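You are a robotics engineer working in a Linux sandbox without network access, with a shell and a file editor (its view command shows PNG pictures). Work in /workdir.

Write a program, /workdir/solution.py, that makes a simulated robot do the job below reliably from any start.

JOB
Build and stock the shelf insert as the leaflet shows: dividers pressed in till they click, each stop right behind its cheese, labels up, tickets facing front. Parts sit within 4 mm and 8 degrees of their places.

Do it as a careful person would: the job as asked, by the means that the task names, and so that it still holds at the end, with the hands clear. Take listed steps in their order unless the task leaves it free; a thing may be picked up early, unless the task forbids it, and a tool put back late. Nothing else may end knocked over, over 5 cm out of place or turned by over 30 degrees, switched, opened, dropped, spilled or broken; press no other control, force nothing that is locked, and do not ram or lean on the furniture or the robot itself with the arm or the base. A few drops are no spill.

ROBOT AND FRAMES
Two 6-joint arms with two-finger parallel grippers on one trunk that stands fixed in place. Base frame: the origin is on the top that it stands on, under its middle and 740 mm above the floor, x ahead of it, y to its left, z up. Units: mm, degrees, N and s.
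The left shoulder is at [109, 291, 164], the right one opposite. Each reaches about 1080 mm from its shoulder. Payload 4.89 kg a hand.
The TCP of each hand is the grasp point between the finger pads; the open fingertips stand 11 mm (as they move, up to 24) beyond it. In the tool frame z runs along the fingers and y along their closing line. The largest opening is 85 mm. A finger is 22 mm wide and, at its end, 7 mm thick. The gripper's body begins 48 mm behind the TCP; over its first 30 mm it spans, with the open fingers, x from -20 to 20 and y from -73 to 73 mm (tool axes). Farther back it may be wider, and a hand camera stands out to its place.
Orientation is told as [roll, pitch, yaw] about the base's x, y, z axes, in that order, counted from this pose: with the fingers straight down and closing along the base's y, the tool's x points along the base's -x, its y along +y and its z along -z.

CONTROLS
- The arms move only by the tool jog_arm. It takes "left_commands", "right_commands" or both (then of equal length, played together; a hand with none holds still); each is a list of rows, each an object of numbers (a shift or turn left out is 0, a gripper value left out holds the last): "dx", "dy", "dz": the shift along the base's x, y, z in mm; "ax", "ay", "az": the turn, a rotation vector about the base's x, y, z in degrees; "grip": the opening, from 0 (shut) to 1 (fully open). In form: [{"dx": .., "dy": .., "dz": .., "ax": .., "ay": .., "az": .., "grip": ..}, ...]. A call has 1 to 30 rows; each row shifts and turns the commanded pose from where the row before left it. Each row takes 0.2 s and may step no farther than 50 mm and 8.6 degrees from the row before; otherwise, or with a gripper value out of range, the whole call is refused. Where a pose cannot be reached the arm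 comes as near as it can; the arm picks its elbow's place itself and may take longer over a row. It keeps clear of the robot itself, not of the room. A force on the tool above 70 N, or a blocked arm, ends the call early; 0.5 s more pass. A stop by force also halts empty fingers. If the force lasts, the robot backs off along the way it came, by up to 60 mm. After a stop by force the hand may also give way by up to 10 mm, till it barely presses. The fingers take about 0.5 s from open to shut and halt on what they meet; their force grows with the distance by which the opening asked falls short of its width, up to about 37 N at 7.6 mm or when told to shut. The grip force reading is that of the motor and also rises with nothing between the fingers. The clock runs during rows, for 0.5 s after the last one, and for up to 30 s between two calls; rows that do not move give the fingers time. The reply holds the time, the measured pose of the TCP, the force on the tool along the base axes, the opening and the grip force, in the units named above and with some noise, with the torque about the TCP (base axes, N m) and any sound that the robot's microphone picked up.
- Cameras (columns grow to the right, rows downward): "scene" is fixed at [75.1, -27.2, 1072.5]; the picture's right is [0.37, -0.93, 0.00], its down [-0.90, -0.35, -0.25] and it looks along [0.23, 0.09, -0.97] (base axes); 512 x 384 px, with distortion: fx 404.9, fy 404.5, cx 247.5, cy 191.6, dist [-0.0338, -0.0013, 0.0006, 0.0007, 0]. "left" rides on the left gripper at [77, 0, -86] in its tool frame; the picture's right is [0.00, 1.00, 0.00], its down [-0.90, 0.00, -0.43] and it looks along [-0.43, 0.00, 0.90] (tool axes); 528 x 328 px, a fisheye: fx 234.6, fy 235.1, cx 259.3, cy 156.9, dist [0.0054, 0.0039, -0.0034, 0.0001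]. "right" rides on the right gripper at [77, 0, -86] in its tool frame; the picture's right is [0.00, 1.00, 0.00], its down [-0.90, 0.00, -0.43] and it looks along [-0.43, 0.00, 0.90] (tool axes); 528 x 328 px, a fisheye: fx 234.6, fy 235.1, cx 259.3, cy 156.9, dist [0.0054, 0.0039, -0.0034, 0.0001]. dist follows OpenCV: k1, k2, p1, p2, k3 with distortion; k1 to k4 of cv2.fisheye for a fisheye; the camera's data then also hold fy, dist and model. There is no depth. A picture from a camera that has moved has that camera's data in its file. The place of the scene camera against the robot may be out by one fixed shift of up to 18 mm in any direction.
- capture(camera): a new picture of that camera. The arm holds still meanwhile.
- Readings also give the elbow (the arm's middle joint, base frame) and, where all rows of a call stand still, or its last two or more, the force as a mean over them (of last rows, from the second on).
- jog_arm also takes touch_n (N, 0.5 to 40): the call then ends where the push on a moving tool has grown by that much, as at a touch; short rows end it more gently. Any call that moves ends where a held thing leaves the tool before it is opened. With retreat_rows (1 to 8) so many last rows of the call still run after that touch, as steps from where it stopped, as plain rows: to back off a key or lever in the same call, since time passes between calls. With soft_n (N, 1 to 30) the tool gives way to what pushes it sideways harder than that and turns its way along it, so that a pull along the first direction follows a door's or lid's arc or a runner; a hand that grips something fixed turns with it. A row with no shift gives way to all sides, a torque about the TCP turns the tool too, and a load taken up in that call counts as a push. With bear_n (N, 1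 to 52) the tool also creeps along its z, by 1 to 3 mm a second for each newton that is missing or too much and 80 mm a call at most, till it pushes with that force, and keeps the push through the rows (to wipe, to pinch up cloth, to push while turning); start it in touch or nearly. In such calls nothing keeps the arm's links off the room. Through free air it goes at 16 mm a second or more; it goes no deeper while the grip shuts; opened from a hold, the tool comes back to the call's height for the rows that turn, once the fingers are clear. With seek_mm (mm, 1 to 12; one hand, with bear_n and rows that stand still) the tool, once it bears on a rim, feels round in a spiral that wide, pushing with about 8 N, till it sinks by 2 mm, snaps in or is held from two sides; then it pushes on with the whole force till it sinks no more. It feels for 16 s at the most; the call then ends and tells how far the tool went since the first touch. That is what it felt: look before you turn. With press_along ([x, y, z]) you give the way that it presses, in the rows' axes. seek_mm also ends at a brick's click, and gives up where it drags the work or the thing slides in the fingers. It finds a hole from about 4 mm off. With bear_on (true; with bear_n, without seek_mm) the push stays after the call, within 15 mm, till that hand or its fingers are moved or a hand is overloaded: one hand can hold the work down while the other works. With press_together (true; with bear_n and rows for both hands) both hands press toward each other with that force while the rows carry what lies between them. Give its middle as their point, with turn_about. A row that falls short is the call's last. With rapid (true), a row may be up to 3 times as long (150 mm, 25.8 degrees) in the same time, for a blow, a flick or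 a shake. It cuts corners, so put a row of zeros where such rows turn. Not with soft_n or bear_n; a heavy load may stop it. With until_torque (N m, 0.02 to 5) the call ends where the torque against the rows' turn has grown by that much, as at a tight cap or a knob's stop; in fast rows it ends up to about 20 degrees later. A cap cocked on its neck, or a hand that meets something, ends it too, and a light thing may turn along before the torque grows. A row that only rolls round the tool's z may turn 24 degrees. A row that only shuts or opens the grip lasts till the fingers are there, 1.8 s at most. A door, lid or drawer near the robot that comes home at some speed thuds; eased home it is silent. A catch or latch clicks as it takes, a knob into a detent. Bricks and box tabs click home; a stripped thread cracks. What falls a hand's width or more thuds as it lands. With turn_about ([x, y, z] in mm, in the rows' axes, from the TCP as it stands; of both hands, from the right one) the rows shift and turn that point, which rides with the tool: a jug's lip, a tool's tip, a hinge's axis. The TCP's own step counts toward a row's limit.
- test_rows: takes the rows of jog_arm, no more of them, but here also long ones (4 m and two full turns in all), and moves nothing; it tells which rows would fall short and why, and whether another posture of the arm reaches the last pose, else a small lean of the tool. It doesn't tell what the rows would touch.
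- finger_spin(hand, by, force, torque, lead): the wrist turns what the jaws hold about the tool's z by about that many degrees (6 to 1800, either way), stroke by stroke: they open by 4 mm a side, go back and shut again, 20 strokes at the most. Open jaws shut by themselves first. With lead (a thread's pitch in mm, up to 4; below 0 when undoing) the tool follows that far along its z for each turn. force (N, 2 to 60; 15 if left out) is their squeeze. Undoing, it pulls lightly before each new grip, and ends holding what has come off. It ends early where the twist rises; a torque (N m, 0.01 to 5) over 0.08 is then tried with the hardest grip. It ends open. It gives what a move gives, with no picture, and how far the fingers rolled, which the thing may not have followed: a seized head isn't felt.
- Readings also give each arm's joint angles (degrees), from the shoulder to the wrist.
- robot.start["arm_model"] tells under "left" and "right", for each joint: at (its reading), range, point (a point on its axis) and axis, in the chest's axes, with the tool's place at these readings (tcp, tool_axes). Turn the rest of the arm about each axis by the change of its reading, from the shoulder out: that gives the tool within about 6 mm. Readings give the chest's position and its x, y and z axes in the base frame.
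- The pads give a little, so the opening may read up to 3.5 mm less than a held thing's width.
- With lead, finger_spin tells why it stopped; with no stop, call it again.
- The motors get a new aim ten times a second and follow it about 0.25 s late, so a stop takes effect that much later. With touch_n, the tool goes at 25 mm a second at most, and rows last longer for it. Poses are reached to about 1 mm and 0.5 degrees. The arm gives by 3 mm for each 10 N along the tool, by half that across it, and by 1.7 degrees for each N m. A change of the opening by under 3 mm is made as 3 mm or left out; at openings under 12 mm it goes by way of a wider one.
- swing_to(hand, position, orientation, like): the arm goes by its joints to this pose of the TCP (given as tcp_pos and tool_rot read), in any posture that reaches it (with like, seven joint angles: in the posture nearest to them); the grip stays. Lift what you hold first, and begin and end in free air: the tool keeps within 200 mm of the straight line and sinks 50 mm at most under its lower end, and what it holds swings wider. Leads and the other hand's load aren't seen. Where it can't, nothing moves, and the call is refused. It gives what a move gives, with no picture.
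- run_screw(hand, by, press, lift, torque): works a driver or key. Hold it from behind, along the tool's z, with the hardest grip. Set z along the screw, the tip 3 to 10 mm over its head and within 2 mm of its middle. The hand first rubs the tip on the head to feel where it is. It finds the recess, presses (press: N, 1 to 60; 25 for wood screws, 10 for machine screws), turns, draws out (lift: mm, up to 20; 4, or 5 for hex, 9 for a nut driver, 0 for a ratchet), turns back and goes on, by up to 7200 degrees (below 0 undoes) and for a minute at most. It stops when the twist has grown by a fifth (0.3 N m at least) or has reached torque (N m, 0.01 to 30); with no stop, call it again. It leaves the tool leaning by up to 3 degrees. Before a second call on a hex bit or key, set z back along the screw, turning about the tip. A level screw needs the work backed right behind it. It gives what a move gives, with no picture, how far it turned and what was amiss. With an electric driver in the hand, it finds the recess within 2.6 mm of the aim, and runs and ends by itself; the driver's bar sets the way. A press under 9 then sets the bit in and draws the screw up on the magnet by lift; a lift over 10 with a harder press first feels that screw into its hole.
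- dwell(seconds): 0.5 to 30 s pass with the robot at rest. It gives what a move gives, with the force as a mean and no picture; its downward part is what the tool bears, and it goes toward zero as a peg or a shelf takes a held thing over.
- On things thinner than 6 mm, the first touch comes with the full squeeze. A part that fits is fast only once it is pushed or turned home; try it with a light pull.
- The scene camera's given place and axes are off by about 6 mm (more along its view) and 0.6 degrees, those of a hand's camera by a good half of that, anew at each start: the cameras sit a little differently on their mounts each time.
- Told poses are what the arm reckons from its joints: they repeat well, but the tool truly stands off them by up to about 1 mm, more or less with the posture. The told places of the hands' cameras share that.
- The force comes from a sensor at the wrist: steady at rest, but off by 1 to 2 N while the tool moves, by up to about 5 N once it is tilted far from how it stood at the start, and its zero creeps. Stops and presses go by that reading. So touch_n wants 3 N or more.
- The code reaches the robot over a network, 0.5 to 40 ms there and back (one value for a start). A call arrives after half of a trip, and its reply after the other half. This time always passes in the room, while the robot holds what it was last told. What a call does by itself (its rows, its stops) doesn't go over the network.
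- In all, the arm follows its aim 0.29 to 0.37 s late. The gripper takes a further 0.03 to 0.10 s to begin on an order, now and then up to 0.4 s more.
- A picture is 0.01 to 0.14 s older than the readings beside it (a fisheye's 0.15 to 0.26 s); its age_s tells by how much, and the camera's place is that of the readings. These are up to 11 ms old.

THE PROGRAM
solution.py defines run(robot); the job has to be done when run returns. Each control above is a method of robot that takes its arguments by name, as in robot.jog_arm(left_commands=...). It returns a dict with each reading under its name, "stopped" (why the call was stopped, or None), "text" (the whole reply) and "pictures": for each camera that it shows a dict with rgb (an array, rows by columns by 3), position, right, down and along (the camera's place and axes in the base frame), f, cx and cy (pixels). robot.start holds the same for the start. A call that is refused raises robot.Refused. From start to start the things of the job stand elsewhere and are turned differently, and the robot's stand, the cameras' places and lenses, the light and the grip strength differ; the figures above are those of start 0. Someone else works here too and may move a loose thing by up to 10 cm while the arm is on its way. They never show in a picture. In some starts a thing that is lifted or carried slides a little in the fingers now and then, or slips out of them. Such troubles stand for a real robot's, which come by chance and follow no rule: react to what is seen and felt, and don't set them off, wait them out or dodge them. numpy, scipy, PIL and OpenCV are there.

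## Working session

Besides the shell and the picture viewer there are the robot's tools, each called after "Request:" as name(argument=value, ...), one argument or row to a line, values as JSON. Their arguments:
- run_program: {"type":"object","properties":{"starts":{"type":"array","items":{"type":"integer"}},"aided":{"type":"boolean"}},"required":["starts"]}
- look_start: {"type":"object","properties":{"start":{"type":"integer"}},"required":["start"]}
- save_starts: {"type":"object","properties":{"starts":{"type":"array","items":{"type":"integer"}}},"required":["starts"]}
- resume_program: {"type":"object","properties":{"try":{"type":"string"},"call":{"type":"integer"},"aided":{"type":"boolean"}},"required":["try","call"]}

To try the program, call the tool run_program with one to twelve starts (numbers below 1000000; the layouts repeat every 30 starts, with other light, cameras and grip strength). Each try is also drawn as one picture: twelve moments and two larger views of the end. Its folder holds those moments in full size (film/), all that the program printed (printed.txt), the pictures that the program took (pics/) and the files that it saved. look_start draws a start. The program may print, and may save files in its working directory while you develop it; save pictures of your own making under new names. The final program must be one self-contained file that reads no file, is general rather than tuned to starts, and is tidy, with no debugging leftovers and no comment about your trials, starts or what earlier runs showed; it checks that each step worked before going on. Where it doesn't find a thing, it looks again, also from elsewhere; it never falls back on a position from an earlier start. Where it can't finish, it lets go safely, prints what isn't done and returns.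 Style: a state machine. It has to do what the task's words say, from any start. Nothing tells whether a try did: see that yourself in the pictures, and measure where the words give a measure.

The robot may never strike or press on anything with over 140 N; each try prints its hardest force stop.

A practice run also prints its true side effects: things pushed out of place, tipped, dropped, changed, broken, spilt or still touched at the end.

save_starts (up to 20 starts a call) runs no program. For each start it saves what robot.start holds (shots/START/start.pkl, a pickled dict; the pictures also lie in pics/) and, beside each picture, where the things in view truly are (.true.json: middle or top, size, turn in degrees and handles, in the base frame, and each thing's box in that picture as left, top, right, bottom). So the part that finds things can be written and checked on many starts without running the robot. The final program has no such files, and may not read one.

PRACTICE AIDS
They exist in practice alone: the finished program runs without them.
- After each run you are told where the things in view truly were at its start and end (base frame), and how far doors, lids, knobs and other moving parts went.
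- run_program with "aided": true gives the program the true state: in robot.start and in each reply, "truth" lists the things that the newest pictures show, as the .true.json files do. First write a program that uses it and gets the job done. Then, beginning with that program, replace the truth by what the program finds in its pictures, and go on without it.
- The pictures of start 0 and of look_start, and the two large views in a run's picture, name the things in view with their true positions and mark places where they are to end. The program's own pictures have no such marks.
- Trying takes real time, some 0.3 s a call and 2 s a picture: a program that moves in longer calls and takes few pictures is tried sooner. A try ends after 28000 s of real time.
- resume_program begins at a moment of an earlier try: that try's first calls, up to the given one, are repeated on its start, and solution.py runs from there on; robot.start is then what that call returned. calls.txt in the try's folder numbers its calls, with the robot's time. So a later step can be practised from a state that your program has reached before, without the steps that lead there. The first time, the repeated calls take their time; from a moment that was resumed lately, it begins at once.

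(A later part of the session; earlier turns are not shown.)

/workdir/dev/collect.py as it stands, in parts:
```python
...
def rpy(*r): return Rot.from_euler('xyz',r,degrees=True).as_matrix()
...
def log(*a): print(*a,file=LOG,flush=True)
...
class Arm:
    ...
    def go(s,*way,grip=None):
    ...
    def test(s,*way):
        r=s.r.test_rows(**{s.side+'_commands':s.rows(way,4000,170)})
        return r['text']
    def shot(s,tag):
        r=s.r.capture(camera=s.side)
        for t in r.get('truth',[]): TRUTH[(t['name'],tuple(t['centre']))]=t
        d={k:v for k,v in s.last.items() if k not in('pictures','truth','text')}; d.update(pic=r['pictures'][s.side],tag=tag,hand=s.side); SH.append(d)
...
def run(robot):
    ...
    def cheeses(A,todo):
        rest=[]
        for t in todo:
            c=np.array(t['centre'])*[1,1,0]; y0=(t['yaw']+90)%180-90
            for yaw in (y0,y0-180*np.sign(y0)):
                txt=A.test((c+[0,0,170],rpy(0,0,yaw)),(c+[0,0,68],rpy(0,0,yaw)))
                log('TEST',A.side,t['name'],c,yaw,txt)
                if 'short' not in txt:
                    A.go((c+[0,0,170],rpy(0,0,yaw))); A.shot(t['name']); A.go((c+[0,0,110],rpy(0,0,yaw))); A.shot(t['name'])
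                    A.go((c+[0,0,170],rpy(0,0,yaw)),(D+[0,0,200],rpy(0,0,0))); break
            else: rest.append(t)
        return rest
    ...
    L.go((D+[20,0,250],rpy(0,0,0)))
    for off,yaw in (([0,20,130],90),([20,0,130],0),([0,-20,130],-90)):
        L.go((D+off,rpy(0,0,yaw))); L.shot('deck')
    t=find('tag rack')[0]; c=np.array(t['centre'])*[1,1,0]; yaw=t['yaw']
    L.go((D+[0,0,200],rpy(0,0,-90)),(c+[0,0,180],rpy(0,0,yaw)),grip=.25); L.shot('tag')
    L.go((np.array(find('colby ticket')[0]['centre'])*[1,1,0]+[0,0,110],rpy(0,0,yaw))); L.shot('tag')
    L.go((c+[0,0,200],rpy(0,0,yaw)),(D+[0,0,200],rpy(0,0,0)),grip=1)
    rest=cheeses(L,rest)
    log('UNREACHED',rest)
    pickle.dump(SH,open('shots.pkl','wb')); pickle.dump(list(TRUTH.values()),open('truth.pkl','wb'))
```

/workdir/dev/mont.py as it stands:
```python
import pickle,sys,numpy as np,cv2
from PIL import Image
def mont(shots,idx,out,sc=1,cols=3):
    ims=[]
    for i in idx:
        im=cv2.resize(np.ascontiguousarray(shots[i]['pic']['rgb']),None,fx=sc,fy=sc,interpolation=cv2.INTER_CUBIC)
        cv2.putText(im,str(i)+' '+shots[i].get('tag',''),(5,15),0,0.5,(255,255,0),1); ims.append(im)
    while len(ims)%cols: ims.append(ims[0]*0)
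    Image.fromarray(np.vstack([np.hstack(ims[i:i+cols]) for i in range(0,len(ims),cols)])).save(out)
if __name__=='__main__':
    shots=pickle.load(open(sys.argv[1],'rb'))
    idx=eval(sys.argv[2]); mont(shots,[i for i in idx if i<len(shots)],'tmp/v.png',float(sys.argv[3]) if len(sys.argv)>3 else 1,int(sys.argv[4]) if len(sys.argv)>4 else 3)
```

Request:
run_program(
  starts=[22,18,13],
  aided=true,
)

```text
start 22: the program ran to its end; ended at 106 s after 63 calls; force stops 0; side effects: none; picture: runs/007_start22/film.png
truly, at the start (base frame, mm): lane stop middle [479.0, 271.0, 40.0], turned -72.0 degrees; colby ticket middle [451.0, 190.0, 27.0], turned -72.0 degrees; colby block middle [262.0, -273.0, 30.0], turned -34.0 degrees; lane stop middle [500.0, 206.0, 40.0], turned -72.0 degrees; havarti ticket middle [472.0, 126.0, 27.0], turned -72.0 degrees; havarti block middle [214.0, -422.0, 30.0], turned -13.0 degrees; lane stop middle [521.0, 142.0, 40.0], turned -72.0 degrees; pesto jack ticket middle [430.0, 255.0, 27.0], turned -72.0 degrees; pesto jack block middle [440.0, -495.0, 30.0], turned 149.0 degrees; lane divider middle [286.0, 179.0, 29.0], turned -81.0 degrees; lane divider middle [291.0, 142.0, 29.0], turned -81.0 degrees; lane divider middle [297.0, 104.0, 29.0], turned -81.0 degrees; lane divider middle [303.0, 67.0, 29.0], turned -81.0 degrees; shelf insert leaflet middle [637.0, -197.0, 133.0], turned -85.0 degrees
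truly, at the end (base frame, mm): lane stop middle [479.0, 271.0, 40.0], turned -72.0 degrees; colby ticket middle [451.0, 190.0, 27.0], turned -72.0 degrees; lane stop middle [500.0, 206.0, 40.0], turned -72.0 degrees; havarti ticket middle [472.0, 126.0, 27.0], turned -72.0 degrees; havarti block middle [214.0, -422.0, 30.0], turned -13.0 degrees; lane stop middle [521.0, 142.0, 40.0], turned -72.0 degrees; pesto jack ticket middle [430.0, 255.0, 27.0], turned -72.0 degrees; pesto jack block middle [440.0, -495.0, 30.0], turned 149.0 degrees; lane divider middle [286.0, 179.0, 29.0], turned -81.0 degrees; lane divider middle [291.0, 142.0, 29.0], turned -81.0 degrees; lane divider middle [297.0, 104.0, 29.0], turned -81.0 degrees; lane divider middle [303.0, 67.0, 29.0], turned -81.0 degrees; shelf deck middle [344.0, -90.0, 13.0], turned -90.0 degrees; divider rack middle [294.0, 123.0, 8.0], turned -81.0 degrees; shelf insert leaflet middle [637.0, -197.0, 133.0], turned -85.0 degrees; tag rack middle [475.0, 198.0, 9.0], turned -72.0 degrees

start 18: the program ran to its end; ended at 118 s after 68 calls; force stops 0; side effects: none; picture: runs/007_start18/film.png
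truly, at the start (base frame, mm): lane stop middle [527.0, 216.0, 40.0], turned -87.0 degrees; colby ticket middle [478.0, 146.0, 27.0], turned -87.0 degrees; colby block middle [161.0, -311.0, 30.0], turned 16.0 degrees; lane stop middle [530.0, 148.0, 40.0], turned -87.0 degrees; havarti ticket middle [481.0, 78.0, 27.0], turned -87.0 degrees; havarti block middle [458.0, -262.0, 30.0], turned -146.0 degrees; lane stop middle [533.0, 80.0, 40.0], turned -87.0 degrees; pesto jack ticket middle [475.0, 214.0, 27.0], turned -87.0 degrees; pesto jack block middle [244.0, -197.0, 30.0], turned -77.0 degrees; lane divider middle [299.0, 236.0, 29.0], turned -107.0 degrees; lane divider middle [288.0, 200.0, 29.0], turned -107.0 degrees; lane divider middle [277.0, 163.0, 29.0], turned -107.0 degrees; lane divider middle [266.0, 127.0, 29.0], turned -107.0 degrees; shelf insert leaflet middle [674.0, -110.0, 133.0], turned -90.0 degrees; tag rack middle [504.0, 147.0, 9.0], turned -87.0 degrees; divider rack middle [282.0, 181.0, 8.0], turned -107.0 degrees
truly, at the end (base frame, mm): lane stop middle [527.0, 216.0, 40.0], turned -87.0 degrees; colby ticket middle [478.0, 146.0, 27.0], turned -87.0 degrees; colby block middle [161.0, -311.0, 30.0], turned 16.0 degrees; lane stop middle [530.0, 148.0, 40.0], turned -87.0 degrees; havarti ticket middle [481.0, 78.0, 27.0], turned -87.0 degrees; havarti block middle [458.0, -262.0, 30.0], turned -146.0 degrees; lane stop middle [533.0, 80.0, 40.0], turned -87.0 degrees; pesto jack ticket middle [475.0, 214.0, 27.0], turned -87.0 degrees; pesto jack block middle [244.0, -197.0, 30.0], turned -77.0 degrees; lane divider middle [299.0, 236.0, 29.0], turned -107.0 degrees; lane divider middle [288.0, 200.0, 29.0], turned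 -107.0 degrees; lane divider middle [277.0, 163.0, 29.0], turned -107.0 degrees; lane divider middle [266.0, 127.0, 29.0], turned -107.0 degrees; shelf deck middle [344.0, -40.0, 13.0], turned -90.0 degrees; divider rack middle [282.0, 181.0, 8.0], turned -107.0 degrees; tag rack middle [504.0, 147.0, 9.0], turned -87.0 degrees

start 13: the program ran to its end; ended at 114 s after 69 calls; force stops 0; side effects: none; picture: runs/007_start13/film.png
truly, at the start (base frame, mm): lane stop middle [524.0, 323.0, 40.0], turned -76.0 degrees; colby ticket middle [490.0, 244.0, 27.0], turned -76.0 degrees; colby block middle [384.0, -291.0, 30.0], turned -119.0 degrees; lane stop middle [540.0, 257.0, 40.0], turned -76.0 degrees; havarti ticket middle [506.0, 178.0, 27.0], turned -76.0 degrees; havarti block middle [192.0, -321.0, 30.0], turned 145.0 degrees; lane stop middle [557.0, 191.0, 40.0], turned -76.0 degrees; pesto jack ticket middle [474.0, 310.0, 27.0], turned -76.0 degrees; pesto jack block middle [264.0, -421.0, 30.0], turned -9.0 degrees; lane divider middle [280.0, 228.0, 29.0], turned -98.0 degrees; lane divider middle [275.0, 190.0, 29.0], turned -98.0 degrees; lane divider middle [270.0, 152.0, 29.0], turned -98.0 degrees; lane divider middle [265.0, 115.0, 29.0], turned -98.0 degrees; shelf insert leaflet middle [573.0, -148.0, 133.0], turned -91.0 degrees; shelf deck middle [344.0, -40.0, 13.0], turned -90.0 degrees; tag rack middle [515.0, 251.0, 9.0], turned -76.0 degrees
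truly, at the end (base frame, mm): lane stop middle [524.0, 323.0, 40.0], turned -76.0 degrees; colby ticket middle [490.0, 244.0, 27.0], turned -76.0 degrees; colby block middle [384.0, -291.0, 30.0], turned -119.0 degrees; lane stop middle [540.0, 257.0, 40.0], turned -76.0 degrees; havarti ticket middle [506.0, 178.0, 27.0], turned -76.0 degrees; havarti block middle [192.0, -321.0, 30.0], turned 145.0 degrees; pesto jack ticket middle [474.0, 310.0, 27.0], turned -76.0 degrees; pesto jack block middle [264.0, -421.0, 30.0], turned -9.0 degrees; lane divider middle [280.0, 228.0, 29.0], turned -98.0 degrees; lane divider middle [275.0, 190.0, 29.0], turned -98.0 degrees; lane divider middle [270.0, 152.0, 29.0], turned -98.0 degrees; lane divider middle [265.0, 115.0, 29.0], turned -98.0 degrees; shelf deck middle [344.0, -40.0, 13.0], turned -90.0 degrees; shelf insert leaflet middle [573.0, -148.0, 133.0], turned -91.0 degrees; divider rack middle [273.0, 171.0, 8.0], turned -98.0 degrees; tag rack middle [515.0, 251.0, 9.0], turned -76.0 degrees
```

```bash
cd /workdir; for s in 22 18 13; do grep -h "TEST\|UNR\|stopped\|short" runs/007_start$s/log.txt | cut -c1-330; echo; done; python3 dev/mont.py runs/007_start18/shots.pkl "range(0,24)" 0.75 4
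```

```text
TEST right colby block [ 262. -273.    0.] -34.0 every row is in reach
TEST right havarti block [ 214. -422.    0.] -13.0 right hand would fall short: row 1, 2 (row 1: the arm would meet the robot's body; short by 45.0 mm and 2.0 degrees; no clear posture reaches the last pose from here; it does with the tool turned by [-16.0, 25.0, 0.0] degrees about the base axes)
TEST right havarti block [ 214. -422.    0.] 167.0 right hand would fall short: row 1, 2 (row 1: joint 6 at its end (1 is at the shoulder); short by 53.0 mm and 24.0 degrees; no clear posture reaches the last pose from here; it does with the tool turned by [-8.0, 13.0, 0.0] degrees about the base axes)
TEST right pesto jack block [ 440. -495.    0.] -31.0 every row is in reach
TEST left havarti block [ 214. -422.    0.] -13.0 left hand would fall short: row 2 (row 2: the arm would meet the other arm; short by 85.0 mm and 0.0 degrees; no clear posture reaches the last pose from here; it does with the tool turned by [-29.0, 7.0, 0.0] degrees about the base axes)
TEST left havarti block [ 214. -422.    0.] 167.0 left hand would fall short: row 1, 2 (row 1: joint 6 at its end (1 is at the shoulder); short by 120.0 mm and 56.0 degrees; another posture of the arm reaches the last pose)
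UNREACHED [{'name': 'havarti block', 'centre': [214.0, -422.0, 30.0], 'size': [96.0, 53.0, 60.0], 'yaw': -13.0, 'tilt': 0, 'foot_top_z': [0.0, 60.0]}]

TEST right colby block [ 161. -311.    0.] 16.0 right hand would fall short: row 1, 2 (row 1: the arm would meet the robot's body; short by 23.0 mm and 1.0 degrees; no clear posture reaches the last pose from here; it does with the tool turned by [-26.0, 15.0, 0.0] degrees about the base axes)
TEST right colby block [ 161. -311.    0.] -164.0 right hand would fall short: row 1, 2 (row 1: the arm would meet the robot's body; short by 31.0 mm and 15.0 degrees; no clear posture reaches the last pose from here; it does with the tool turned by [-15.0, -26.0, 0.0] degrees about the base axes)
TEST right havarti block [ 458. -262.    0.] 34.0 every row is in reach
TEST right pesto jack block [ 244. -197.    0.] -77.0 every row is in reach
TEST left colby block [ 161. -311.    0.] 16.0 left hand would fall short: row 2 (row 2: the arm would meet the other arm; short by 11.0 mm and 0.0 degrees; no clear posture reaches the last pose from here; it does with the tool turned by [-14.0, -4.0, 0.0] degrees about the base axes)
TEST left colby block [ 161. -311.    0.] -164.0 every row is in reach
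UNREACHED []

TEST right colby block [ 384. -291.    0.] 61.0 every row is in reach
TEST right havarti block [ 192. -321.    0.] -35.0 right hand would fall short: row 1, 2 (row 1: the arm would meet the robot's body; short by 7.0 mm and 1.0 degrees; no clear posture reaches the last pose from here; it does with the tool turned by [-25.0, 17.0, 0.0] degrees about the base axes)
TEST right havarti block [ 192. -321.    0.] 145.0 right hand would fall short: row 1, 2 (row 1: the arm would meet the robot's body; short by 13.0 mm and 6.0 degrees; no clear posture reaches the last pose from here; it does with the tool turned by [-12.0, 9.0, 0.0] degrees about the base axes)
TEST right pesto jack block [ 264. -421.    0.] -9.0 right hand would fall short: row 2 (row 2: the arm would meet the robot's body; short by 41.0 mm and 0.0 degrees; no clear posture reaches the last pose from here; it does with the tool turned by [-9.0, 12.0, 0.0] degrees about the base axes)
TEST right pesto jack block [ 264. -421.    0.] 171.0 right hand would fall short: row 2, 3 (row 2: joint 6 at its end (1 is at the shoulder); short by 48.0 mm and 21.0 degrees; another posture of the arm reaches the last pose)
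TEST left havarti block [ 192. -321.    0.] -35.0 every row is in reach
TEST left pesto jack block [ 264. -421.    0.] -9.0 every row is in reach
UNREACHED []
```

View /workdir/tmp/v.png

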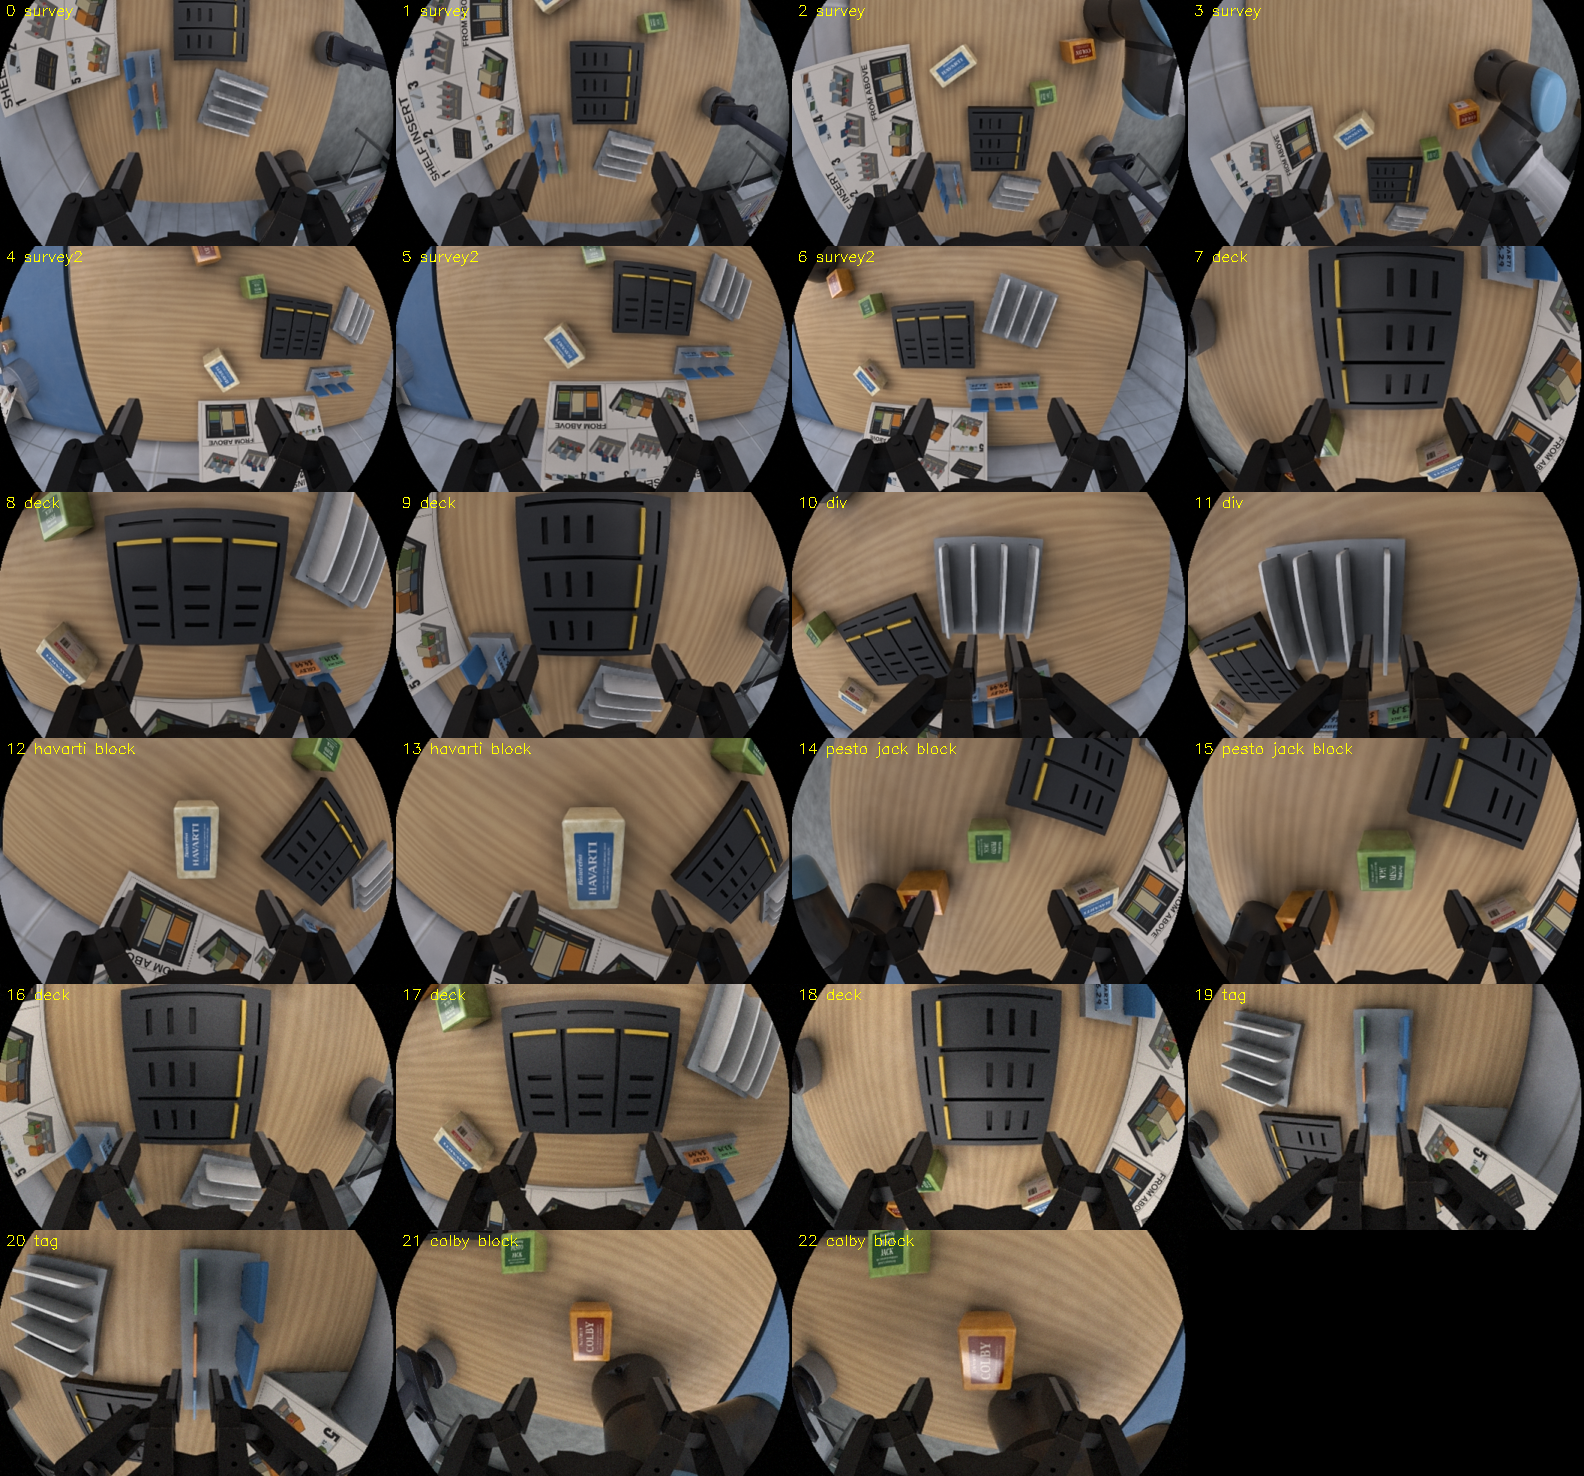

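```bash
cd /workdir; python3 - <<'EOF'
s=open('dev/collect.py').read()
old=s[s.index("            for yaw in (y0,y0-180"):s.index("            else: rest.append(t)")]
new='''            d=c[:2]-A.base; dr=np.degrees(np.arctan2(d[1],d[0])+A.sg*np.arcsin(min(1,133/np.linalg.norm(d))))
            for yaw in sorted([y for y in (y0,y0-180,y0+180) if abs(y-dr)<168],key=abs):
                mid=((c+D)/2+[0,0,190],rpy(0,0,yaw/2))
                txt=A.test(mid,(c+[0,0,170],rpy(0,0,yaw)),(c+[0,0,60],rpy(0,0,yaw)))
                log('TEST',A.side,t['name'],c,yaw,txt)
                if 'short' not in txt:
                    A.go(mid,(c+[0,0,170],rpy(0,0,yaw))); A.shot(t['name']); A.go((c+[0,0,110],rpy(0,0,yaw))); A.shot(t['name'])
                    A.go((c+[0,0,170],rpy(0,0,yaw)),mid,(D+[0,0,200],rpy(0,0,0))); break
'''
s=s.replace(old,new)
s=s.replace("    log('UNREACHED',rest)\n","""    log('UNREACHED',rest)
    if abs(robot.start['left_tcp_pos'][0]-454.8)<0.5:
        for c,y0 in EXTRA:
            c=np.array([*c,0.]); A=L; d=c[:2]-A.base; dr=np.degrees(np.arctan2(d[1],d[0])+A.sg*np.arcsin(min(1,133/np.linalg.norm(d)))); y0=(y0+90)%180-90
            for yaw in sorted([y for y in (y0,y0-180,y0+180) if abs(y-dr)<170],key=abs):
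                log('X',c,yaw,A.test(((c+D)/2+[0,0,190],rpy(0,0,yaw/2)),(c+[0,0,170],rpy(0,0,yaw)),(c+[0,0,60],rpy(0,0,yaw))))
""")
import json
ex=set()
for k in range(30):
    for c in ['scene','left','right']:
        for t in json.load(open(f'shots/{k}/pics/000_{c}.true.json'))['things']:
            if 'block' in t['name'] and (t['centre'][0]-60)**2+(t['centre'][1]+420)**2<260**2: ex.add((tuple(t['centre'][:2]),t['yaw']))
s+='EXTRA='+repr(sorted(ex))+'\n'
open('dev/collect.py','w').write(s); print(len(ex))
EOF
cp dev/collect.py solution.py
```

```text
27
```

Request:
run_program(
  starts=[0,8,9,11,26,29,1,5,19],
  aided=true,
)

```text
start 0: the program ran to its end; ended at 110 s after 112 calls; force stops 0; side effects: none; picture: runs/008_start0/film.png
truly, at the start (base frame, mm): lane stop middle [410.0, 297.0, 40.0], turned -73.0 degrees; colby ticket middle [380.0, 217.0, 27.0], turned -73.0 degrees; colby block middle [259.0, -302.0, 30.0], turned 56.0 degrees; lane stop middle [429.0, 232.0, 40.0], turned -73.0 degrees; havarti ticket middle [399.0, 151.0, 27.0], turned -73.0 degrees; havarti block middle [456.0, -190.0, 30.0], turned 78.0 degrees; lane stop middle [449.0, 166.0, 40.0], turned -73.0 degrees; pesto jack ticket middle [360.0, 282.0, 27.0], turned -73.0 degrees; lane divider middle [209.0, 219.0, 29.0], turned -76.0 degrees; lane divider middle [218.0, 182.0, 29.0], turned -76.0 degrees; lane divider middle [227.0, 145.0, 29.0], turned -76.0 degrees; lane divider middle [236.0, 108.0, 29.0], turned -76.0 degrees; shelf insert leaflet middle [632.0, -154.0, 133.0], turned -91.0 degrees; tag rack middle [404.0, 224.0, 9.0], turned -73.0 degrees; divider rack middle [223.0, 164.0, 8.0], turned -76.0 degrees
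truly, at the end (base frame, mm): lane stop middle [410.0, 297.0, 40.0], turned -73.0 degrees; colby ticket middle [380.0, 217.0, 27.0], turned -73.0 degrees; colby block middle [259.0, -302.0, 30.0], turned 56.0 degrees; lane stop middle [429.0, 232.0, 40.0], turned -73.0 degrees; havarti ticket middle [399.0, 151.0, 27.0], turned -73.0 degrees; havarti block middle [456.0, -190.0, 30.0], turned 78.0 degrees; lane stop middle [449.0, 166.0, 40.0], turned -73.0 degrees; pesto jack ticket middle [360.0, 282.0, 27.0], turned -73.0 degrees; pesto jack block middle [190.0, -453.0, 30.0], turned 88.0 degrees; lane divider middle [209.0, 219.0, 29.0], turned -76.0 degrees; lane divider middle [218.0, 182.0, 29.0], turned -76.0 degrees; lane divider middle [227.0, 145.0, 29.0], turned -76.0 degrees; lane divider middle [236.0, 108.0, 29.0], turned -76.0 degrees; shelf deck middle [294.0, -90.0, 13.0], turned -90.0 degrees; divider rack middle [223.0, 164.0, 8.0], turned -76.0 degrees; shelf insert leaflet middle [632.0, -154.0, 133.0], turned -91.0 degrees

start 8: the program ran to its end; ended at 112 s after 65 calls; force stops 0; side effects: none; picture: runs/008_start8/film.png
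truly, at the start (base frame, mm): lane stop middle [482.0, 258.0, 40.0], turned -111.0 degrees; colby ticket middle [408.0, 213.0, 27.0], turned -111.0 degrees; lane stop middle [457.0, 195.0, 40.0], turned -111.0 degrees; havarti ticket middle [384.0, 150.0, 27.0], turned -111.0 degrees; havarti block middle [461.0, -266.0, 30.0], turned 126.0 degrees; lane stop middle [432.0, 131.0, 40.0], turned -111.0 degrees; pesto jack ticket middle [433.0, 277.0, 27.0], turned -111.0 degrees; pesto jack block middle [306.0, -261.0, 30.0], turned 13.0 degrees; lane divider middle [199.0, 231.0, 29.0], turned -84.0 degrees; lane divider middle [204.0, 194.0, 29.0], turned -84.0 degrees; lane divider middle [208.0, 156.0, 29.0], turned -84.0 degrees; lane divider middle [212.0, 118.0, 29.0], turned -84.0 degrees; shelf insert leaflet middle [625.0, -146.0, 133.0], turned -90.0 degrees; tag rack middle [433.0, 204.0, 9.0], turned -111.0 degrees; shelf deck middle [294.0, -90.0, 13.0], turned -90.0 degrees; divider rack middle [206.0, 175.0, 8.0], turned -84.0 degrees
truly, at the end (base frame, mm): lane stop middle [482.0, 258.0, 40.0], turned -111.0 degrees; colby ticket middle [408.0, 213.0, 27.0], turned -111.0 degrees; lane stop middle [457.0, 195.0, 40.0], turned -111.0 degrees; havarti ticket middle [384.0, 150.0, 27.0], turned -111.0 degrees; havarti block middle [461.0, -266.0, 30.0], turned 126.0 degrees; lane stop middle [432.0, 131.0, 40.0], turned -111.0 degrees; pesto jack ticket middle [433.0, 277.0, 27.0], turned -111.0 degrees; pesto jack block middle [306.0, -261.0, 30.0], turned 13.0 degrees; lane divider middle [199.0, 231.0, 29.0], turned -84.0 degrees; lane divider middle [204.0, 194.0, 29.0], turned -84.0 degrees; lane divider middle [208.0, 156.0, 29.0],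 turned -84.0 degrees; lane divider middle [212.0, 118.0, 29.0], turned -84.0 degrees; shelf deck middle [294.0, -90.0, 13.0], turned -90.0 degrees; divider rack middle [206.0, 175.0, 8.0], turned -84.0 degrees; shelf insert leaflet middle [625.0, -146.0, 133.0], turned -90.0 degrees; tag rack middle [433.0, 204.0, 9.0], turned -111.0 degrees

start 9: the program ran to its end; ended at 117 s after 65 calls; force stops 0; side effects: none; picture: runs/008_start9/film.png
truly, at the start (base frame, mm): lane stop middle [460.0, 204.0, 40.0], turned -92.0 degrees; colby ticket middle [406.0, 138.0, 27.0], turned -92.0 degrees; lane stop middle [458.0, 137.0, 40.0], turned -92.0 degrees; havarti ticket middle [404.0, 70.0, 27.0], turned -92.0 degrees; havarti block middle [364.0, -383.0, 30.0], turned 146.0 degrees; lane stop middle [456.0, 69.0, 40.0], turned -92.0 degrees; pesto jack ticket middle [408.0, 206.0, 27.0], turned -92.0 degrees; pesto jack block middle [440.0, -48.0, 30.0], turned 127.0 degrees; lane divider middle [157.0, 137.0, 29.0], turned -66.0 degrees; lane divider middle [173.0, 103.0, 29.0], turned -66.0 degrees; lane divider middle [188.0, 68.0, 29.0], turned -66.0 degrees; lane divider middle [203.0, 33.0, 29.0], turned -66.0 degrees; tag rack middle [432.0, 137.0, 9.0], turned -92.0 degrees; shelf insert leaflet middle [565.0, -337.0, 133.0], turned -93.0 degrees; shelf deck middle [244.0, -140.0, 13.0], turned -90.0 degrees
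truly, at the end (base frame, mm): lane stop middle [460.0, 204.0, 40.0], turned -92.0 degrees; colby ticket middle [406.0, 138.0, 27.0], turned -92.0 degrees; colby block middle [59.0, -185.0, 30.0], turned -122.0 degrees; lane stop middle [458.0, 137.0, 40.0], turned -92.0 degrees; havarti ticket middle [404.0, 70.0, 27.0], turned -92.0 degrees; havarti block middle [364.0, -383.0, 30.0], turned 146.0 degrees; lane stop middle [456.0, 69.0, 40.0], turned -92.0 degrees; pesto jack ticket middle [408.0, 206.0, 27.0], turned -92.0 degrees; pesto jack block middle [440.0, -48.0, 30.0], turned 127.0 degrees; lane divider middle [157.0, 137.0, 29.0], turned -66.0 degrees; lane divider middle [173.0, 103.0, 29.0], turned -66.0 degrees; lane divider middle [188.0, 68.0, 29.0], turned -66.0 degrees; lane divider middle [203.0, 33.0, 29.0], turned -66.0 degrees; shelf deck middle [244.0, -140.0, 13.0], turned -90.0 degrees; divider rack middle [180.0, 85.0, 8.0], turned -66.0 degrees; tag rack middle [432.0, 137.0, 9.0], turned -92.0 degrees

start 11: the program ran to its end; ended at 106 s after 62 calls; force stops 0; side effects: none; picture: runs/008_start11/film.png
truly, at the start (base frame, mm): lane stop middle [535.0, 213.0, 40.0], turned -96.0 degrees; colby ticket middle [476.0, 151.0, 27.0], turned -96.0 degrees; lane stop middle [528.0, 145.0, 40.0], turned -96.0 degrees; havarti ticket middle [468.0, 84.0, 27.0], turned -96.0 degrees; havarti block middle [451.0, -352.0, 30.0], turned -155.0 degrees; lane stop middle [520.0, 78.0, 40.0], turned -96.0 degrees; pesto jack ticket middle [484.0, 219.0, 27.0], turned -96.0 degrees; pesto jack block middle [303.0, -378.0, 30.0], turned -61.0 degrees; lane divider middle [297.0, 176.0, 29.0], turned -88.0 degrees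; lane divider middle [298.0, 138.0, 29.0], turned -88.0 degrees; lane divider middle [299.0, 100.0, 29.0], turned -88.0 degrees; lane divider middle [301.0, 62.0, 29.0], turned -88.0 degrees; shelf insert leaflet middle [648.0, -243.0, 133.0], turned -93.0 degrees; tag rack middle [502.0, 148.0, 9.0], turned -96.0 degrees; shelf deck middle [344.0, -140.0, 13.0], turned -90.0 degrees
truly, at the end (base frame, mm): lane stop middle [535.0, 213.0, 40.0], turned -96.0 degrees; colby ticket middle [476.0, 151.0, 27.0], turned -96.0 degrees; colby block middle [171.0, -356.0, 30.0], turned 124.0 degrees; lane stop middle [528.0, 145.0, 40.0], turned -96.0 degrees; havarti ticket middle [468.0, 84.0, 27.0], turned -96.0 degrees; havarti block middle [451.0, -352.0, 30.0], turned -155.0 degrees; lane stop middle [520.0, 78.0, 40.0], turned -96.0 degrees; pesto jack ticket middle [484.0, 219.0, 27.0], turned -96.0 degrees; pesto jack block middle [303.0, -378.0, 30.0], turned -61.0 degrees; lane divider middle [297.0, 176.0, 29.0], turned -88.0 degrees; lane divider middle [298.0, 138.0, 29.0], turned -88.0 degrees; lane divider middle [299.0, 100.0, 29.0], turned -88.0 degrees; lane divider middle [301.0, 62.0, 29.0], turned -88.0 degrees; shelf deck middle [344.0, -140.0, 13.0], turned -90.0 degrees; divider rack middle [299.0, 119.0, 8.0], turned -88.0 degrees; shelf insert leaflet middle [648.0, -243.0, 133.0], turned -93.0 degrees

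start 26: the program ran to its end; ended at 105 s after 62 calls; force stops 0; side effects: none; picture: runs/008_start26/film.png
truly, at the start (base frame, mm): lane stop middle [532.0, 137.0, 40.0], turned -95.0 degrees; colby ticket middle [475.0, 74.0, 27.0], turned -95.0 degrees; colby block middle [492.0, -164.0, 30.0], turned 151.0 degrees; lane stop middle [527.0, 69.0, 40.0], turned -95.0 degrees; havarti ticket middle [469.0, 6.0, 27.0], turned -95.0 degrees; havarti block middle [438.0, -326.0, 30.0], turned -156.0 degrees; lane stop middle [521.0, 2.0, 40.0], turned -95.0 degrees; pesto jack ticket middle [480.0, 141.0, 27.0], turned -95.0 degrees; lane divider middle [228.0, 142.0, 29.0], turned -75.0 degrees; lane divider middle [237.0, 105.0, 29.0], turned -75.0 degrees; lane divider middle [247.0, 69.0, 29.0], turned -75.0 degrees; lane divider middle [257.0, 32.0, 29.0], turned -75.0 degrees; shelf insert leaflet middle [674.0, -221.0, 133.0], turned -87.0 degrees; tag rack middle [501.0, 72.0, 9.0], turned -95.0 degrees; shelf deck middle [344.0, -140.0, 13.0], turned -90.0 degrees; divider rack middle [242.0, 87.0, 8.0], turned -75.0 degrees
truly, at the end (base frame, mm): lane stop middle [532.0, 137.0, 40.0], turned -95.0 degrees; colby ticket middle [475.0, 74.0, 27.0], turned -95.0 degrees; colby block middle [492.0, -164.0, 30.0], turned 151.0 degrees; lane stop middle [527.0, 69.0, 40.0], turned -95.0 degrees; havarti ticket middle [469.0, 6.0, 27.0], turned -95.0 degrees; havarti block middle [438.0, -326.0, 30.0], turned -156.0 degrees; lane stop middle [521.0, 2.0, 40.0], turned -95.0 degrees; pesto jack ticket middle [480.0, 141.0, 27.0], turned -95.0 degrees; pesto jack block middle [178.0, -474.0, 30.0], turned 54.0 degrees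; lane divider middle [228.0, 142.0, 29.0], turned -75.0 degrees; lane divider middle [237.0, 105.0, 29.0], turned -75.0 degrees; lane divider middle [247.0, 69.0, 29.0], turned -75.0 degrees; lane divider middle [257.0, 32.0, 29.0], turned -75.0 degrees; shelf deck middle [344.0, -140.0, 13.0], turned -90.0 degrees; divider rack middle [242.0, 87.0, 8.0], turned -75.0 degrees; tag rack middle [501.0, 72.0, 9.0], turned -95.0 degrees

start 29: the program ran to its end; ended at 116 s after 67 calls; force stops 0; side effects: none; picture: runs/008_start29/film.png
truly, at the start (base frame, mm): lane stop middle [385.0, 270.0, 40.0], turned -58.0 degrees; colby ticket middle [377.0, 185.0, 27.0], turned -58.0 degrees; colby block middle [139.0, -227.0, 30.0], turned -12.0 degrees; lane stop middle [421.0, 212.0, 40.0], turned -58.0 degrees; havarti ticket middle [414.0, 127.0, 27.0], turned -58.0 degrees; havarti block middle [352.0, -247.0, 30.0], turned 63.0 degrees; lane stop middle [458.0, 155.0, 40.0], turned -58.0 degrees; pesto jack ticket middle [341.0, 242.0, 27.0], turned -58.0 degrees; pesto jack block middle [249.0, -239.0, 30.0], turned 174.0 degrees; lane divider middle [175.0, 269.0, 29.0], turned -101.0 degrees; lane divider middle [168.0, 231.0, 29.0], turned -101.0 degrees; lane divider middle [160.0, 194.0, 29.0], turned -101.0 degrees; lane divider middle [153.0, 157.0, 29.0], turned -101.0 degrees; tag rack middle [399.0, 198.0, 9.0], turned -58.0 degrees; shelf insert leaflet middle [548.0, -187.0, 133.0], turned -87.0 degrees; shelf deck middle [294.0, -40.0, 13.0], turned -90.0 degrees
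truly, at the end (base frame, mm): lane stop middle [385.0, 270.0, 40.0], turned -58.0 degrees; colby ticket middle [377.0, 185.0, 27.0], turned -58.0 degrees; colby block middle [139.0, -227.0, 30.0], turned -12.0 degrees; lane stop middle [421.0, 212.0, 40.0], turned -58.0 degrees; havarti ticket middle [414.0, 127.0, 27.0], turned -58.0 degrees; havarti block middle [352.0, -247.0, 30.0], turned 63.0 degrees; lane stop middle [458.0, 155.0, 40.0], turned -58.0 degrees; pesto jack ticket middle [341.0, 242.0, 27.0], turned -58.0 degrees; pesto jack block middle [249.0, -239.0, 30.0], turned 174.0 degrees; lane divider middle [175.0, 269.0, 29.0], turned -101.0 degrees; lane divider middle [153.0, 157.0, 29.0], turned -101.0 degrees; shelf deck middle [294.0, -40.0, 13.0], turned -90.0 degrees; shelf insert leaflet middle [548.0, -187.0, 133.0], turned -87.0 degrees; tag rack middle [399.0, 198.0, 9.0], turned -58.0 degrees; divider rack middle [164.0, 213.0, 8.0], turned -101.0 degrees

start 1: the program ran to its end; ended at 113 s after 65 calls; force stops 0; side effects: none; picture: runs/008_start1/film.png
truly, at the start (base frame, mm): lane stop middle [429.0, 206.0, 40.0], turned -92.0 degrees; colby ticket middle [375.0, 139.0, 27.0], turned -92.0 degrees; colby block middle [435.0, -138.0, 30.0], turned 173.0 degrees; lane stop middle [427.0, 138.0, 40.0], turned -92.0 degrees; havarti ticket middle [373.0, 71.0, 27.0], turned -92.0 degrees; havarti block middle [291.0, -488.0, 30.0], turned -44.0 degrees; lane stop middle [425.0, 70.0, 40.0], turned -92.0 degrees; pesto jack ticket middle [377.0, 207.0, 27.0], turned -92.0 degrees; pesto jack block middle [338.0, -341.0, 30.0], turned -88.0 degrees; lane divider middle [165.0, 173.0, 29.0],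 turned -56.0 degrees; lane divider middle [186.0, 141.0, 29.0], turned -56.0 degrees; lane divider middle [208.0, 110.0, 29.0], turned -56.0 degrees; lane divider middle [229.0, 79.0, 29.0], turned -56.0 degrees; shelf insert leaflet middle [588.0, -238.0, 133.0], turned -89.0 degrees; tag rack middle [401.0, 139.0, 9.0], turned -92.0 degrees; shelf deck middle [294.0, -140.0, 13.0], turned -90.0 degrees
truly, at the end (base frame, mm): lane stop middle [429.0, 206.0, 40.0], turned -92.0 degrees; colby ticket middle [375.0, 139.0, 27.0], turned -92.0 degrees; colby block middle [435.0, -138.0, 30.0], turned 173.0 degrees; lane stop middle [427.0, 138.0, 40.0], turned -92.0 degrees; havarti ticket middle [373.0, 71.0, 27.0], turned -92.0 degrees; havarti block middle [291.0, -488.0, 30.0], turned -44.0 degrees; lane stop middle [425.0, 70.0, 40.0], turned -92.0 degrees; pesto jack ticket middle [377.0, 207.0, 27.0], turned -92.0 degrees; pesto jack block middle [338.0, -341.0, 30.0], turned -88.0 degrees; lane divider middle [165.0, 173.0, 29.0], turned -56.0 degrees; lane divider middle [186.0, 141.0, 29.0], turned -56.0 degrees; lane divider middle [208.0, 110.0, 29.0], turned -56.0 degrees; lane divider middle [229.0, 79.0, 29.0], turned -56.0 degrees; shelf deck middle [294.0, -140.0, 13.0], turned -90.0 degrees; shelf insert leaflet middle [588.0, -238.0, 133.0], turned -89.0 degrees; divider rack middle [197.0, 126.0, 8.0], turned -56.0 degrees

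start 5: the program ran to its end; ended at 115 s after 65 calls; force stops 0; side effects: none; picture: runs/008_start5/film.png
truly, at the start (base frame, mm): lane stop middle [487.0, 262.0, 40.0], turned -79.0 degrees; colby ticket middle [448.0, 185.0, 27.0], turned -79.0 degrees; colby block middle [74.0, -191.0, 30.0], turned 99.0 degrees; lane stop middle [499.0, 195.0, 40.0], turned -79.0 degrees; havarti ticket middle [461.0, 119.0, 27.0], turned -79.0 degrees; havarti block middle [486.0, -8.0, 30.0], turned -92.0 degrees; lane stop middle [512.0, 128.0, 40.0], turned -79.0 degrees; pesto jack ticket middle [435.0, 252.0, 27.0], turned -79.0 degrees; pesto jack block middle [429.0, -260.0, 30.0], turned 174.0 degrees; lane divider middle [274.0, 241.0, 29.0], turned -65.0 degrees; lane divider middle [290.0, 207.0, 29.0], turned -65.0 degrees; lane divider middle [306.0, 173.0, 29.0], turned -65.0 degrees; lane divider middle [322.0, 138.0, 29.0], turned -65.0 degrees; shelf insert leaflet middle [671.0, -90.0, 133.0], turned -89.0 degrees; shelf deck middle [344.0, -90.0, 13.0], turned -90.0 degrees; tag rack middle [474.0, 190.0, 9.0], turned -79.0 degrees
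truly, at the end (base frame, mm): lane stop middle [487.0, 262.0, 40.0], turned -79.0 degrees; colby ticket middle [448.0, 185.0, 27.0], turned -79.0 degrees; colby block middle [74.0, -191.0, 30.0], turned 99.0 degrees; lane stop middle [499.0, 195.0, 40.0], turned -79.0 degrees; havarti ticket middle [461.0, 119.0, 27.0], turned -79.0 degrees; havarti block middle [486.0, -8.0, 30.0], turned -92.0 degrees; lane stop middle [512.0, 128.0, 40.0], turned -79.0 degrees; pesto jack ticket middle [435.0, 252.0, 27.0], turned -79.0 degrees; pesto jack block middle [429.0, -260.0, 30.0], turned 174.0 degrees; lane divider middle [274.0, 241.0, 29.0], turned -65.0 degrees; lane divider middle [290.0, 207.0, 29.0], turned -65.0 degrees; lane divider middle [306.0, 173.0, 29.0], turned -65.0 degrees; lane divider middle [322.0, 138.0, 29.0], turned -65.0 degrees; shelf deck middle [344.0, -90.0, 13.0], turned -90.0 degrees; shelf insert leaflet middle [671.0, -90.0, 133.0], turned -89.0 degrees; divider rack middle [298.0, 190.0, 8.0], turned -65.0 degrees

start 19: the program ran to its end; ended at 108 s after 67 calls; force stops 0; side effects: none; picture: runs/008_start19/film.png
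truly, at the start (base frame, mm): lane stop middle [510.0, 222.0, 40.0], turned -121.0 degrees; colby ticket middle [430.0, 190.0, 27.0], turned -121.0 degrees; colby block middle [137.0, -271.0, 30.0], turned -4.0 degrees; lane stop middle [475.0, 163.0, 40.0], turned -121.0 degrees; havarti ticket middle [396.0, 132.0, 27.0], turned -121.0 degrees; havarti block middle [319.0, -259.0, 30.0], turned -11.0 degrees; lane stop middle [440.0, 105.0, 40.0], turned -121.0 degrees; pesto jack ticket middle [465.0, 248.0, 27.0], turned -121.0 degrees; pesto jack block middle [454.0, -166.0, 30.0], turned -42.0 degrees; lane divider middle [173.0, 186.0, 29.0], turned -81.0 degrees; lane divider middle [179.0, 148.0, 29.0], turned -81.0 degrees; lane divider middle [185.0, 111.0, 29.0], turned -81.0 degrees; lane divider middle [191.0, 73.0, 29.0], turned -81.0 degrees; shelf insert leaflet middle [629.0, -209.0, 133.0], turned -89.0 degrees; shelf deck middle [294.0, -90.0, 13.0], turned -90.0 degrees; tag rack middle [453.0, 177.0, 9.0], turned -121.0 degrees
truly, at the end (base frame, mm): lane stop middle [510.0, 222.0, 40.0], turned -121.0 degrees; colby ticket middle [430.0, 190.0, 27.0], turned -121.0 degrees; colby block middle [137.0, -271.0, 30.0], turned -4.0 degrees; lane stop middle [475.0, 163.0, 40.0], turned -121.0 degrees; havarti ticket middle [396.0, 132.0, 27.0], turned -121.0 degrees; havarti block middle [319.0, -259.0, 30.0], turned -11.0 degrees; lane stop middle [440.0, 105.0, 40.0], turned -121.0 degrees; pesto jack ticket middle [465.0, 248.0, 27.0], turned -121.0 degrees; pesto jack block middle [454.0, -166.0, 30.0], turned -42.0 degrees; lane divider middle [173.0, 186.0, 29.0], turned -81.0 degrees; lane divider middle [179.0, 148.0, 29.0],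 turned -81.0 degrees; lane divider middle [185.0, 111.0, 29.0], turned -81.0 degrees; lane divider middle [191.0, 73.0, 29.0], turned -81.0 degrees; shelf deck middle [294.0, -90.0, 13.0], turned -90.0 degrees; divider rack middle [182.0, 130.0, 8.0], turned -81.0 degrees; tag rack middle [453.0, 177.0, 9.0], turned -121.0 degrees
```

```bash
cd /workdir; for d in runs/008*; do echo $d; grep -h "TEST left\|UNR\|stopped" $d/log.txt | cut -c1-150; done;  grep -h "^X" runs/008_start0/log.txt | sed 's/left hand would fall short//;s/no clear posture reaches the last pose from here//; s/every row is in reach/OK/;s/degrees about the base axes//' | tr -s ' '| cut -c1-170
```

```text
runs/008_start0
TEST left pesto jack block [ 190. -453.    0.] 88.0 left hand would fall short: row 2, 3 (row 2: the arm would meet the other arm; short by 57.0 mm an
TEST left pesto jack block [ 190. -453.    0.] -92.0 left hand would fall short: row 2, 3 (row 2: the arm would meet the other arm; short by 71.0 mm a
UNREACHED [{'name': 'pesto jack block', 'centre': [190.0, -453.0, 30.0], 'size': [46.0, 53.0, 60.0], 'yaw': 88.0, 'tilt': 0, 'foot_top_z': [0.0, 60.0]
runs/008_start1
UNREACHED []
runs/008_start11
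TEST left colby block [ 171. -356.    0.] -56.0 left hand would fall short: row 2, 3 (row 2: the arm would meet the other arm; short by 23.0 mm and 5.
TEST left colby block [ 171. -356.    0.] -236.0 left hand would fall short: row 2, 3 (row 2: the arm would meet the other arm; short by 23.0 mm and 1
UNREACHED [{'name': 'colby block', 'centre': [171.0, -356.0, 30.0], 'size': [71.0, 53.0, 60.0], 'yaw': 124.0, 'tilt': 0, 'foot_top_z': [0.0, 60.0]}]
runs/008_start19
TEST left colby block [ 137. -271.    0.] -4.0 every row is in reach
UNREACHED []
runs/008_start26
TEST left pesto jack block [ 178. -474.    0.] 54.0 left hand would fall short: row 2, 3 (row 2: the arm would meet the other arm; short by 67.0 mm an
TEST left pesto jack block [ 178. -474.    0.] -126.0 left hand would fall short: row 2, 3 (row 2: the arm would meet the other arm; short by 78.0 mm 
UNREACHED [{'name': 'pesto jack block', 'centre': [178.0, -474.0, 30.0], 'size': [46.0, 53.0, 60.0], 'yaw': 54.0, 'tilt': 0, 'foot_top_z': [0.0, 60.0]
runs/008_start29
TEST left colby block [ 139. -227.    0.] -12.0 every row is in reach
UNREACHED []
runs/008_start5
UNREACHED []
runs/008_start8
UNREACHED []
runs/008_start9
UNREACHED []
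X [ 74. -191. 0.] -81.0 OK
X [ 137. -271. 0.] -4.0 OK
X [ 137. -271. 0.] -184.0 OK
X [ 139. -227. 0.] -12.0 OK
X [ 139. -227. 0.] -192.0 OK
X [ 154. -265. 0.] 74.0 OK
X [ 154. -265. 0.] -106.0 OK
X [ 160. -276. 0.] 47.0 OK
X [ 160. -276. 0.] -133.0 OK
X [ 161. -311. 0.] 16.0 : row 3 (row 3: the arm would meet the other arm; short by 26.0 mm and 0.0 degrees; ; it does with the tool turned by [-14.0, -4.0, 0.0] )
X [ 161. -311. 0.] -164.0 OK
X [ 172. -268. 0.] -52.0 OK
X [ 172. -268. 0.] -232.0 OK
X [ 187. -222. 0.] -61.0 OK
X [ 188. -242. 0.] -70.0 OK
X [ 191. -310. 0.] -47.0 OK
X [ 191. -310. 0.] -227.0 OK
X [ 192. -321. 0.] -35.0 OK
X [ 192. -321. 0.] -215.0 OK
X [ 193. -280. 0.] -2.0 OK
X [ 193. -280. 0.] -182.0 OK
X [ 214. -422. 0.] -13.0 : row 3 (row 3: the arm would meet the other arm; short by 92.0 mm and 0.0 degrees; ; it does with the tool turned by [-8.0, 13.0, 0.0] )
X [ 214. -422. 0.] -193.0 OK
X [ 219. -415. 0.] -1.0 : row 3 (row 3: the arm would meet the other arm; short by 90.0 mm and 0.0 degrees; ; it does with the tool turned by [-21.0, 22.0, 0.0] )
X [ 219. -415. 0.] -181.0 OK
X [ 227. -406. 0.] 10.0 : row 3 (row 3: the arm would meet the other arm; short by 73.0 mm and 0.0 degrees; ; it does with the tool turned by [-12.0, 9.0, 0.0] )
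X [ 227. -406. 0.] -170.0 OK
X [ 256. -552. 0.] 70.0 : row 2, 3 (row 2: joint 3 at its end (1 is at the shoulder); short by 111.0 mm and 17.0 degrees; )
X [ 256. -552. 0.] -110.0 : row 2, 3 (row 2: joint 3 at its end (1 is at the shoulder); short by 112.0 mm and 27.0 degrees; )
X [ 259. -302. 0.] 56.0 OK
X [ 259. -302. 0.] -124.0 OK
X [ 262. -273. 0.] -34.0 OK
X [ 262. -273. 0.] -214.0 OK
X [ 264. -421. 0.] -9.0 OK
X [ 264. -421. 0.] -189.0 OK
X [ 264. -341. 0.] -22.0 OK
X [ 264. -341. 0.] -202.0 OK
X [ 266. -440. 0.] -86.0 OK
X [ 266. -440. 0.] 94.0 OK
X [ 266. -345. 0.] 69.0 OK
X [ 266. -345. 0.] -111.0 OK
X [ 272. -424. 0.] 40.0 OK
X [ 272. -424. 0.] -140.0 OK
X [ 279. -411. 0.] -24.0 OK
X [ 279. -411. 0.] -204.0 OK
X [ 291. -488. 0.] -44.0 : row 2, 3 (row 2: joint 3 at its end (1 is at the shoulder); short by 51.0 mm and 5.0 degrees; ; it does with the tool turned by [-30.0, -1.0, 0
X [ 291. -488. 0.] -224.0 : row 2, 3 (row 2: joint 3 at its end (1 is at the shoulder); short by 51.0 mm and 28.0 degrees; ; it does with the tool turned by [-30.0, -1.0,
X [ 292. -392. 0.] 61.0 OK
X [ 292. -392. 0.] -119.0 OK
X [ 303. -378. 0.] -61.0 OK
```

```bash
cd /workdir; python3 - <<'EOF'
import sys,pickle; sys.path.insert(0,'dev')
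from mont import mont
S=[]
for s in (8,9,0,11):
    X=pickle.load(open(f'runs/008_start{s}/shots.pkl','rb')); S+=[X[2],X[3],X[6]]
mont(S,range(12),'tmp/v.png',0.9,3)
EOF
```

```text
(no output)
```

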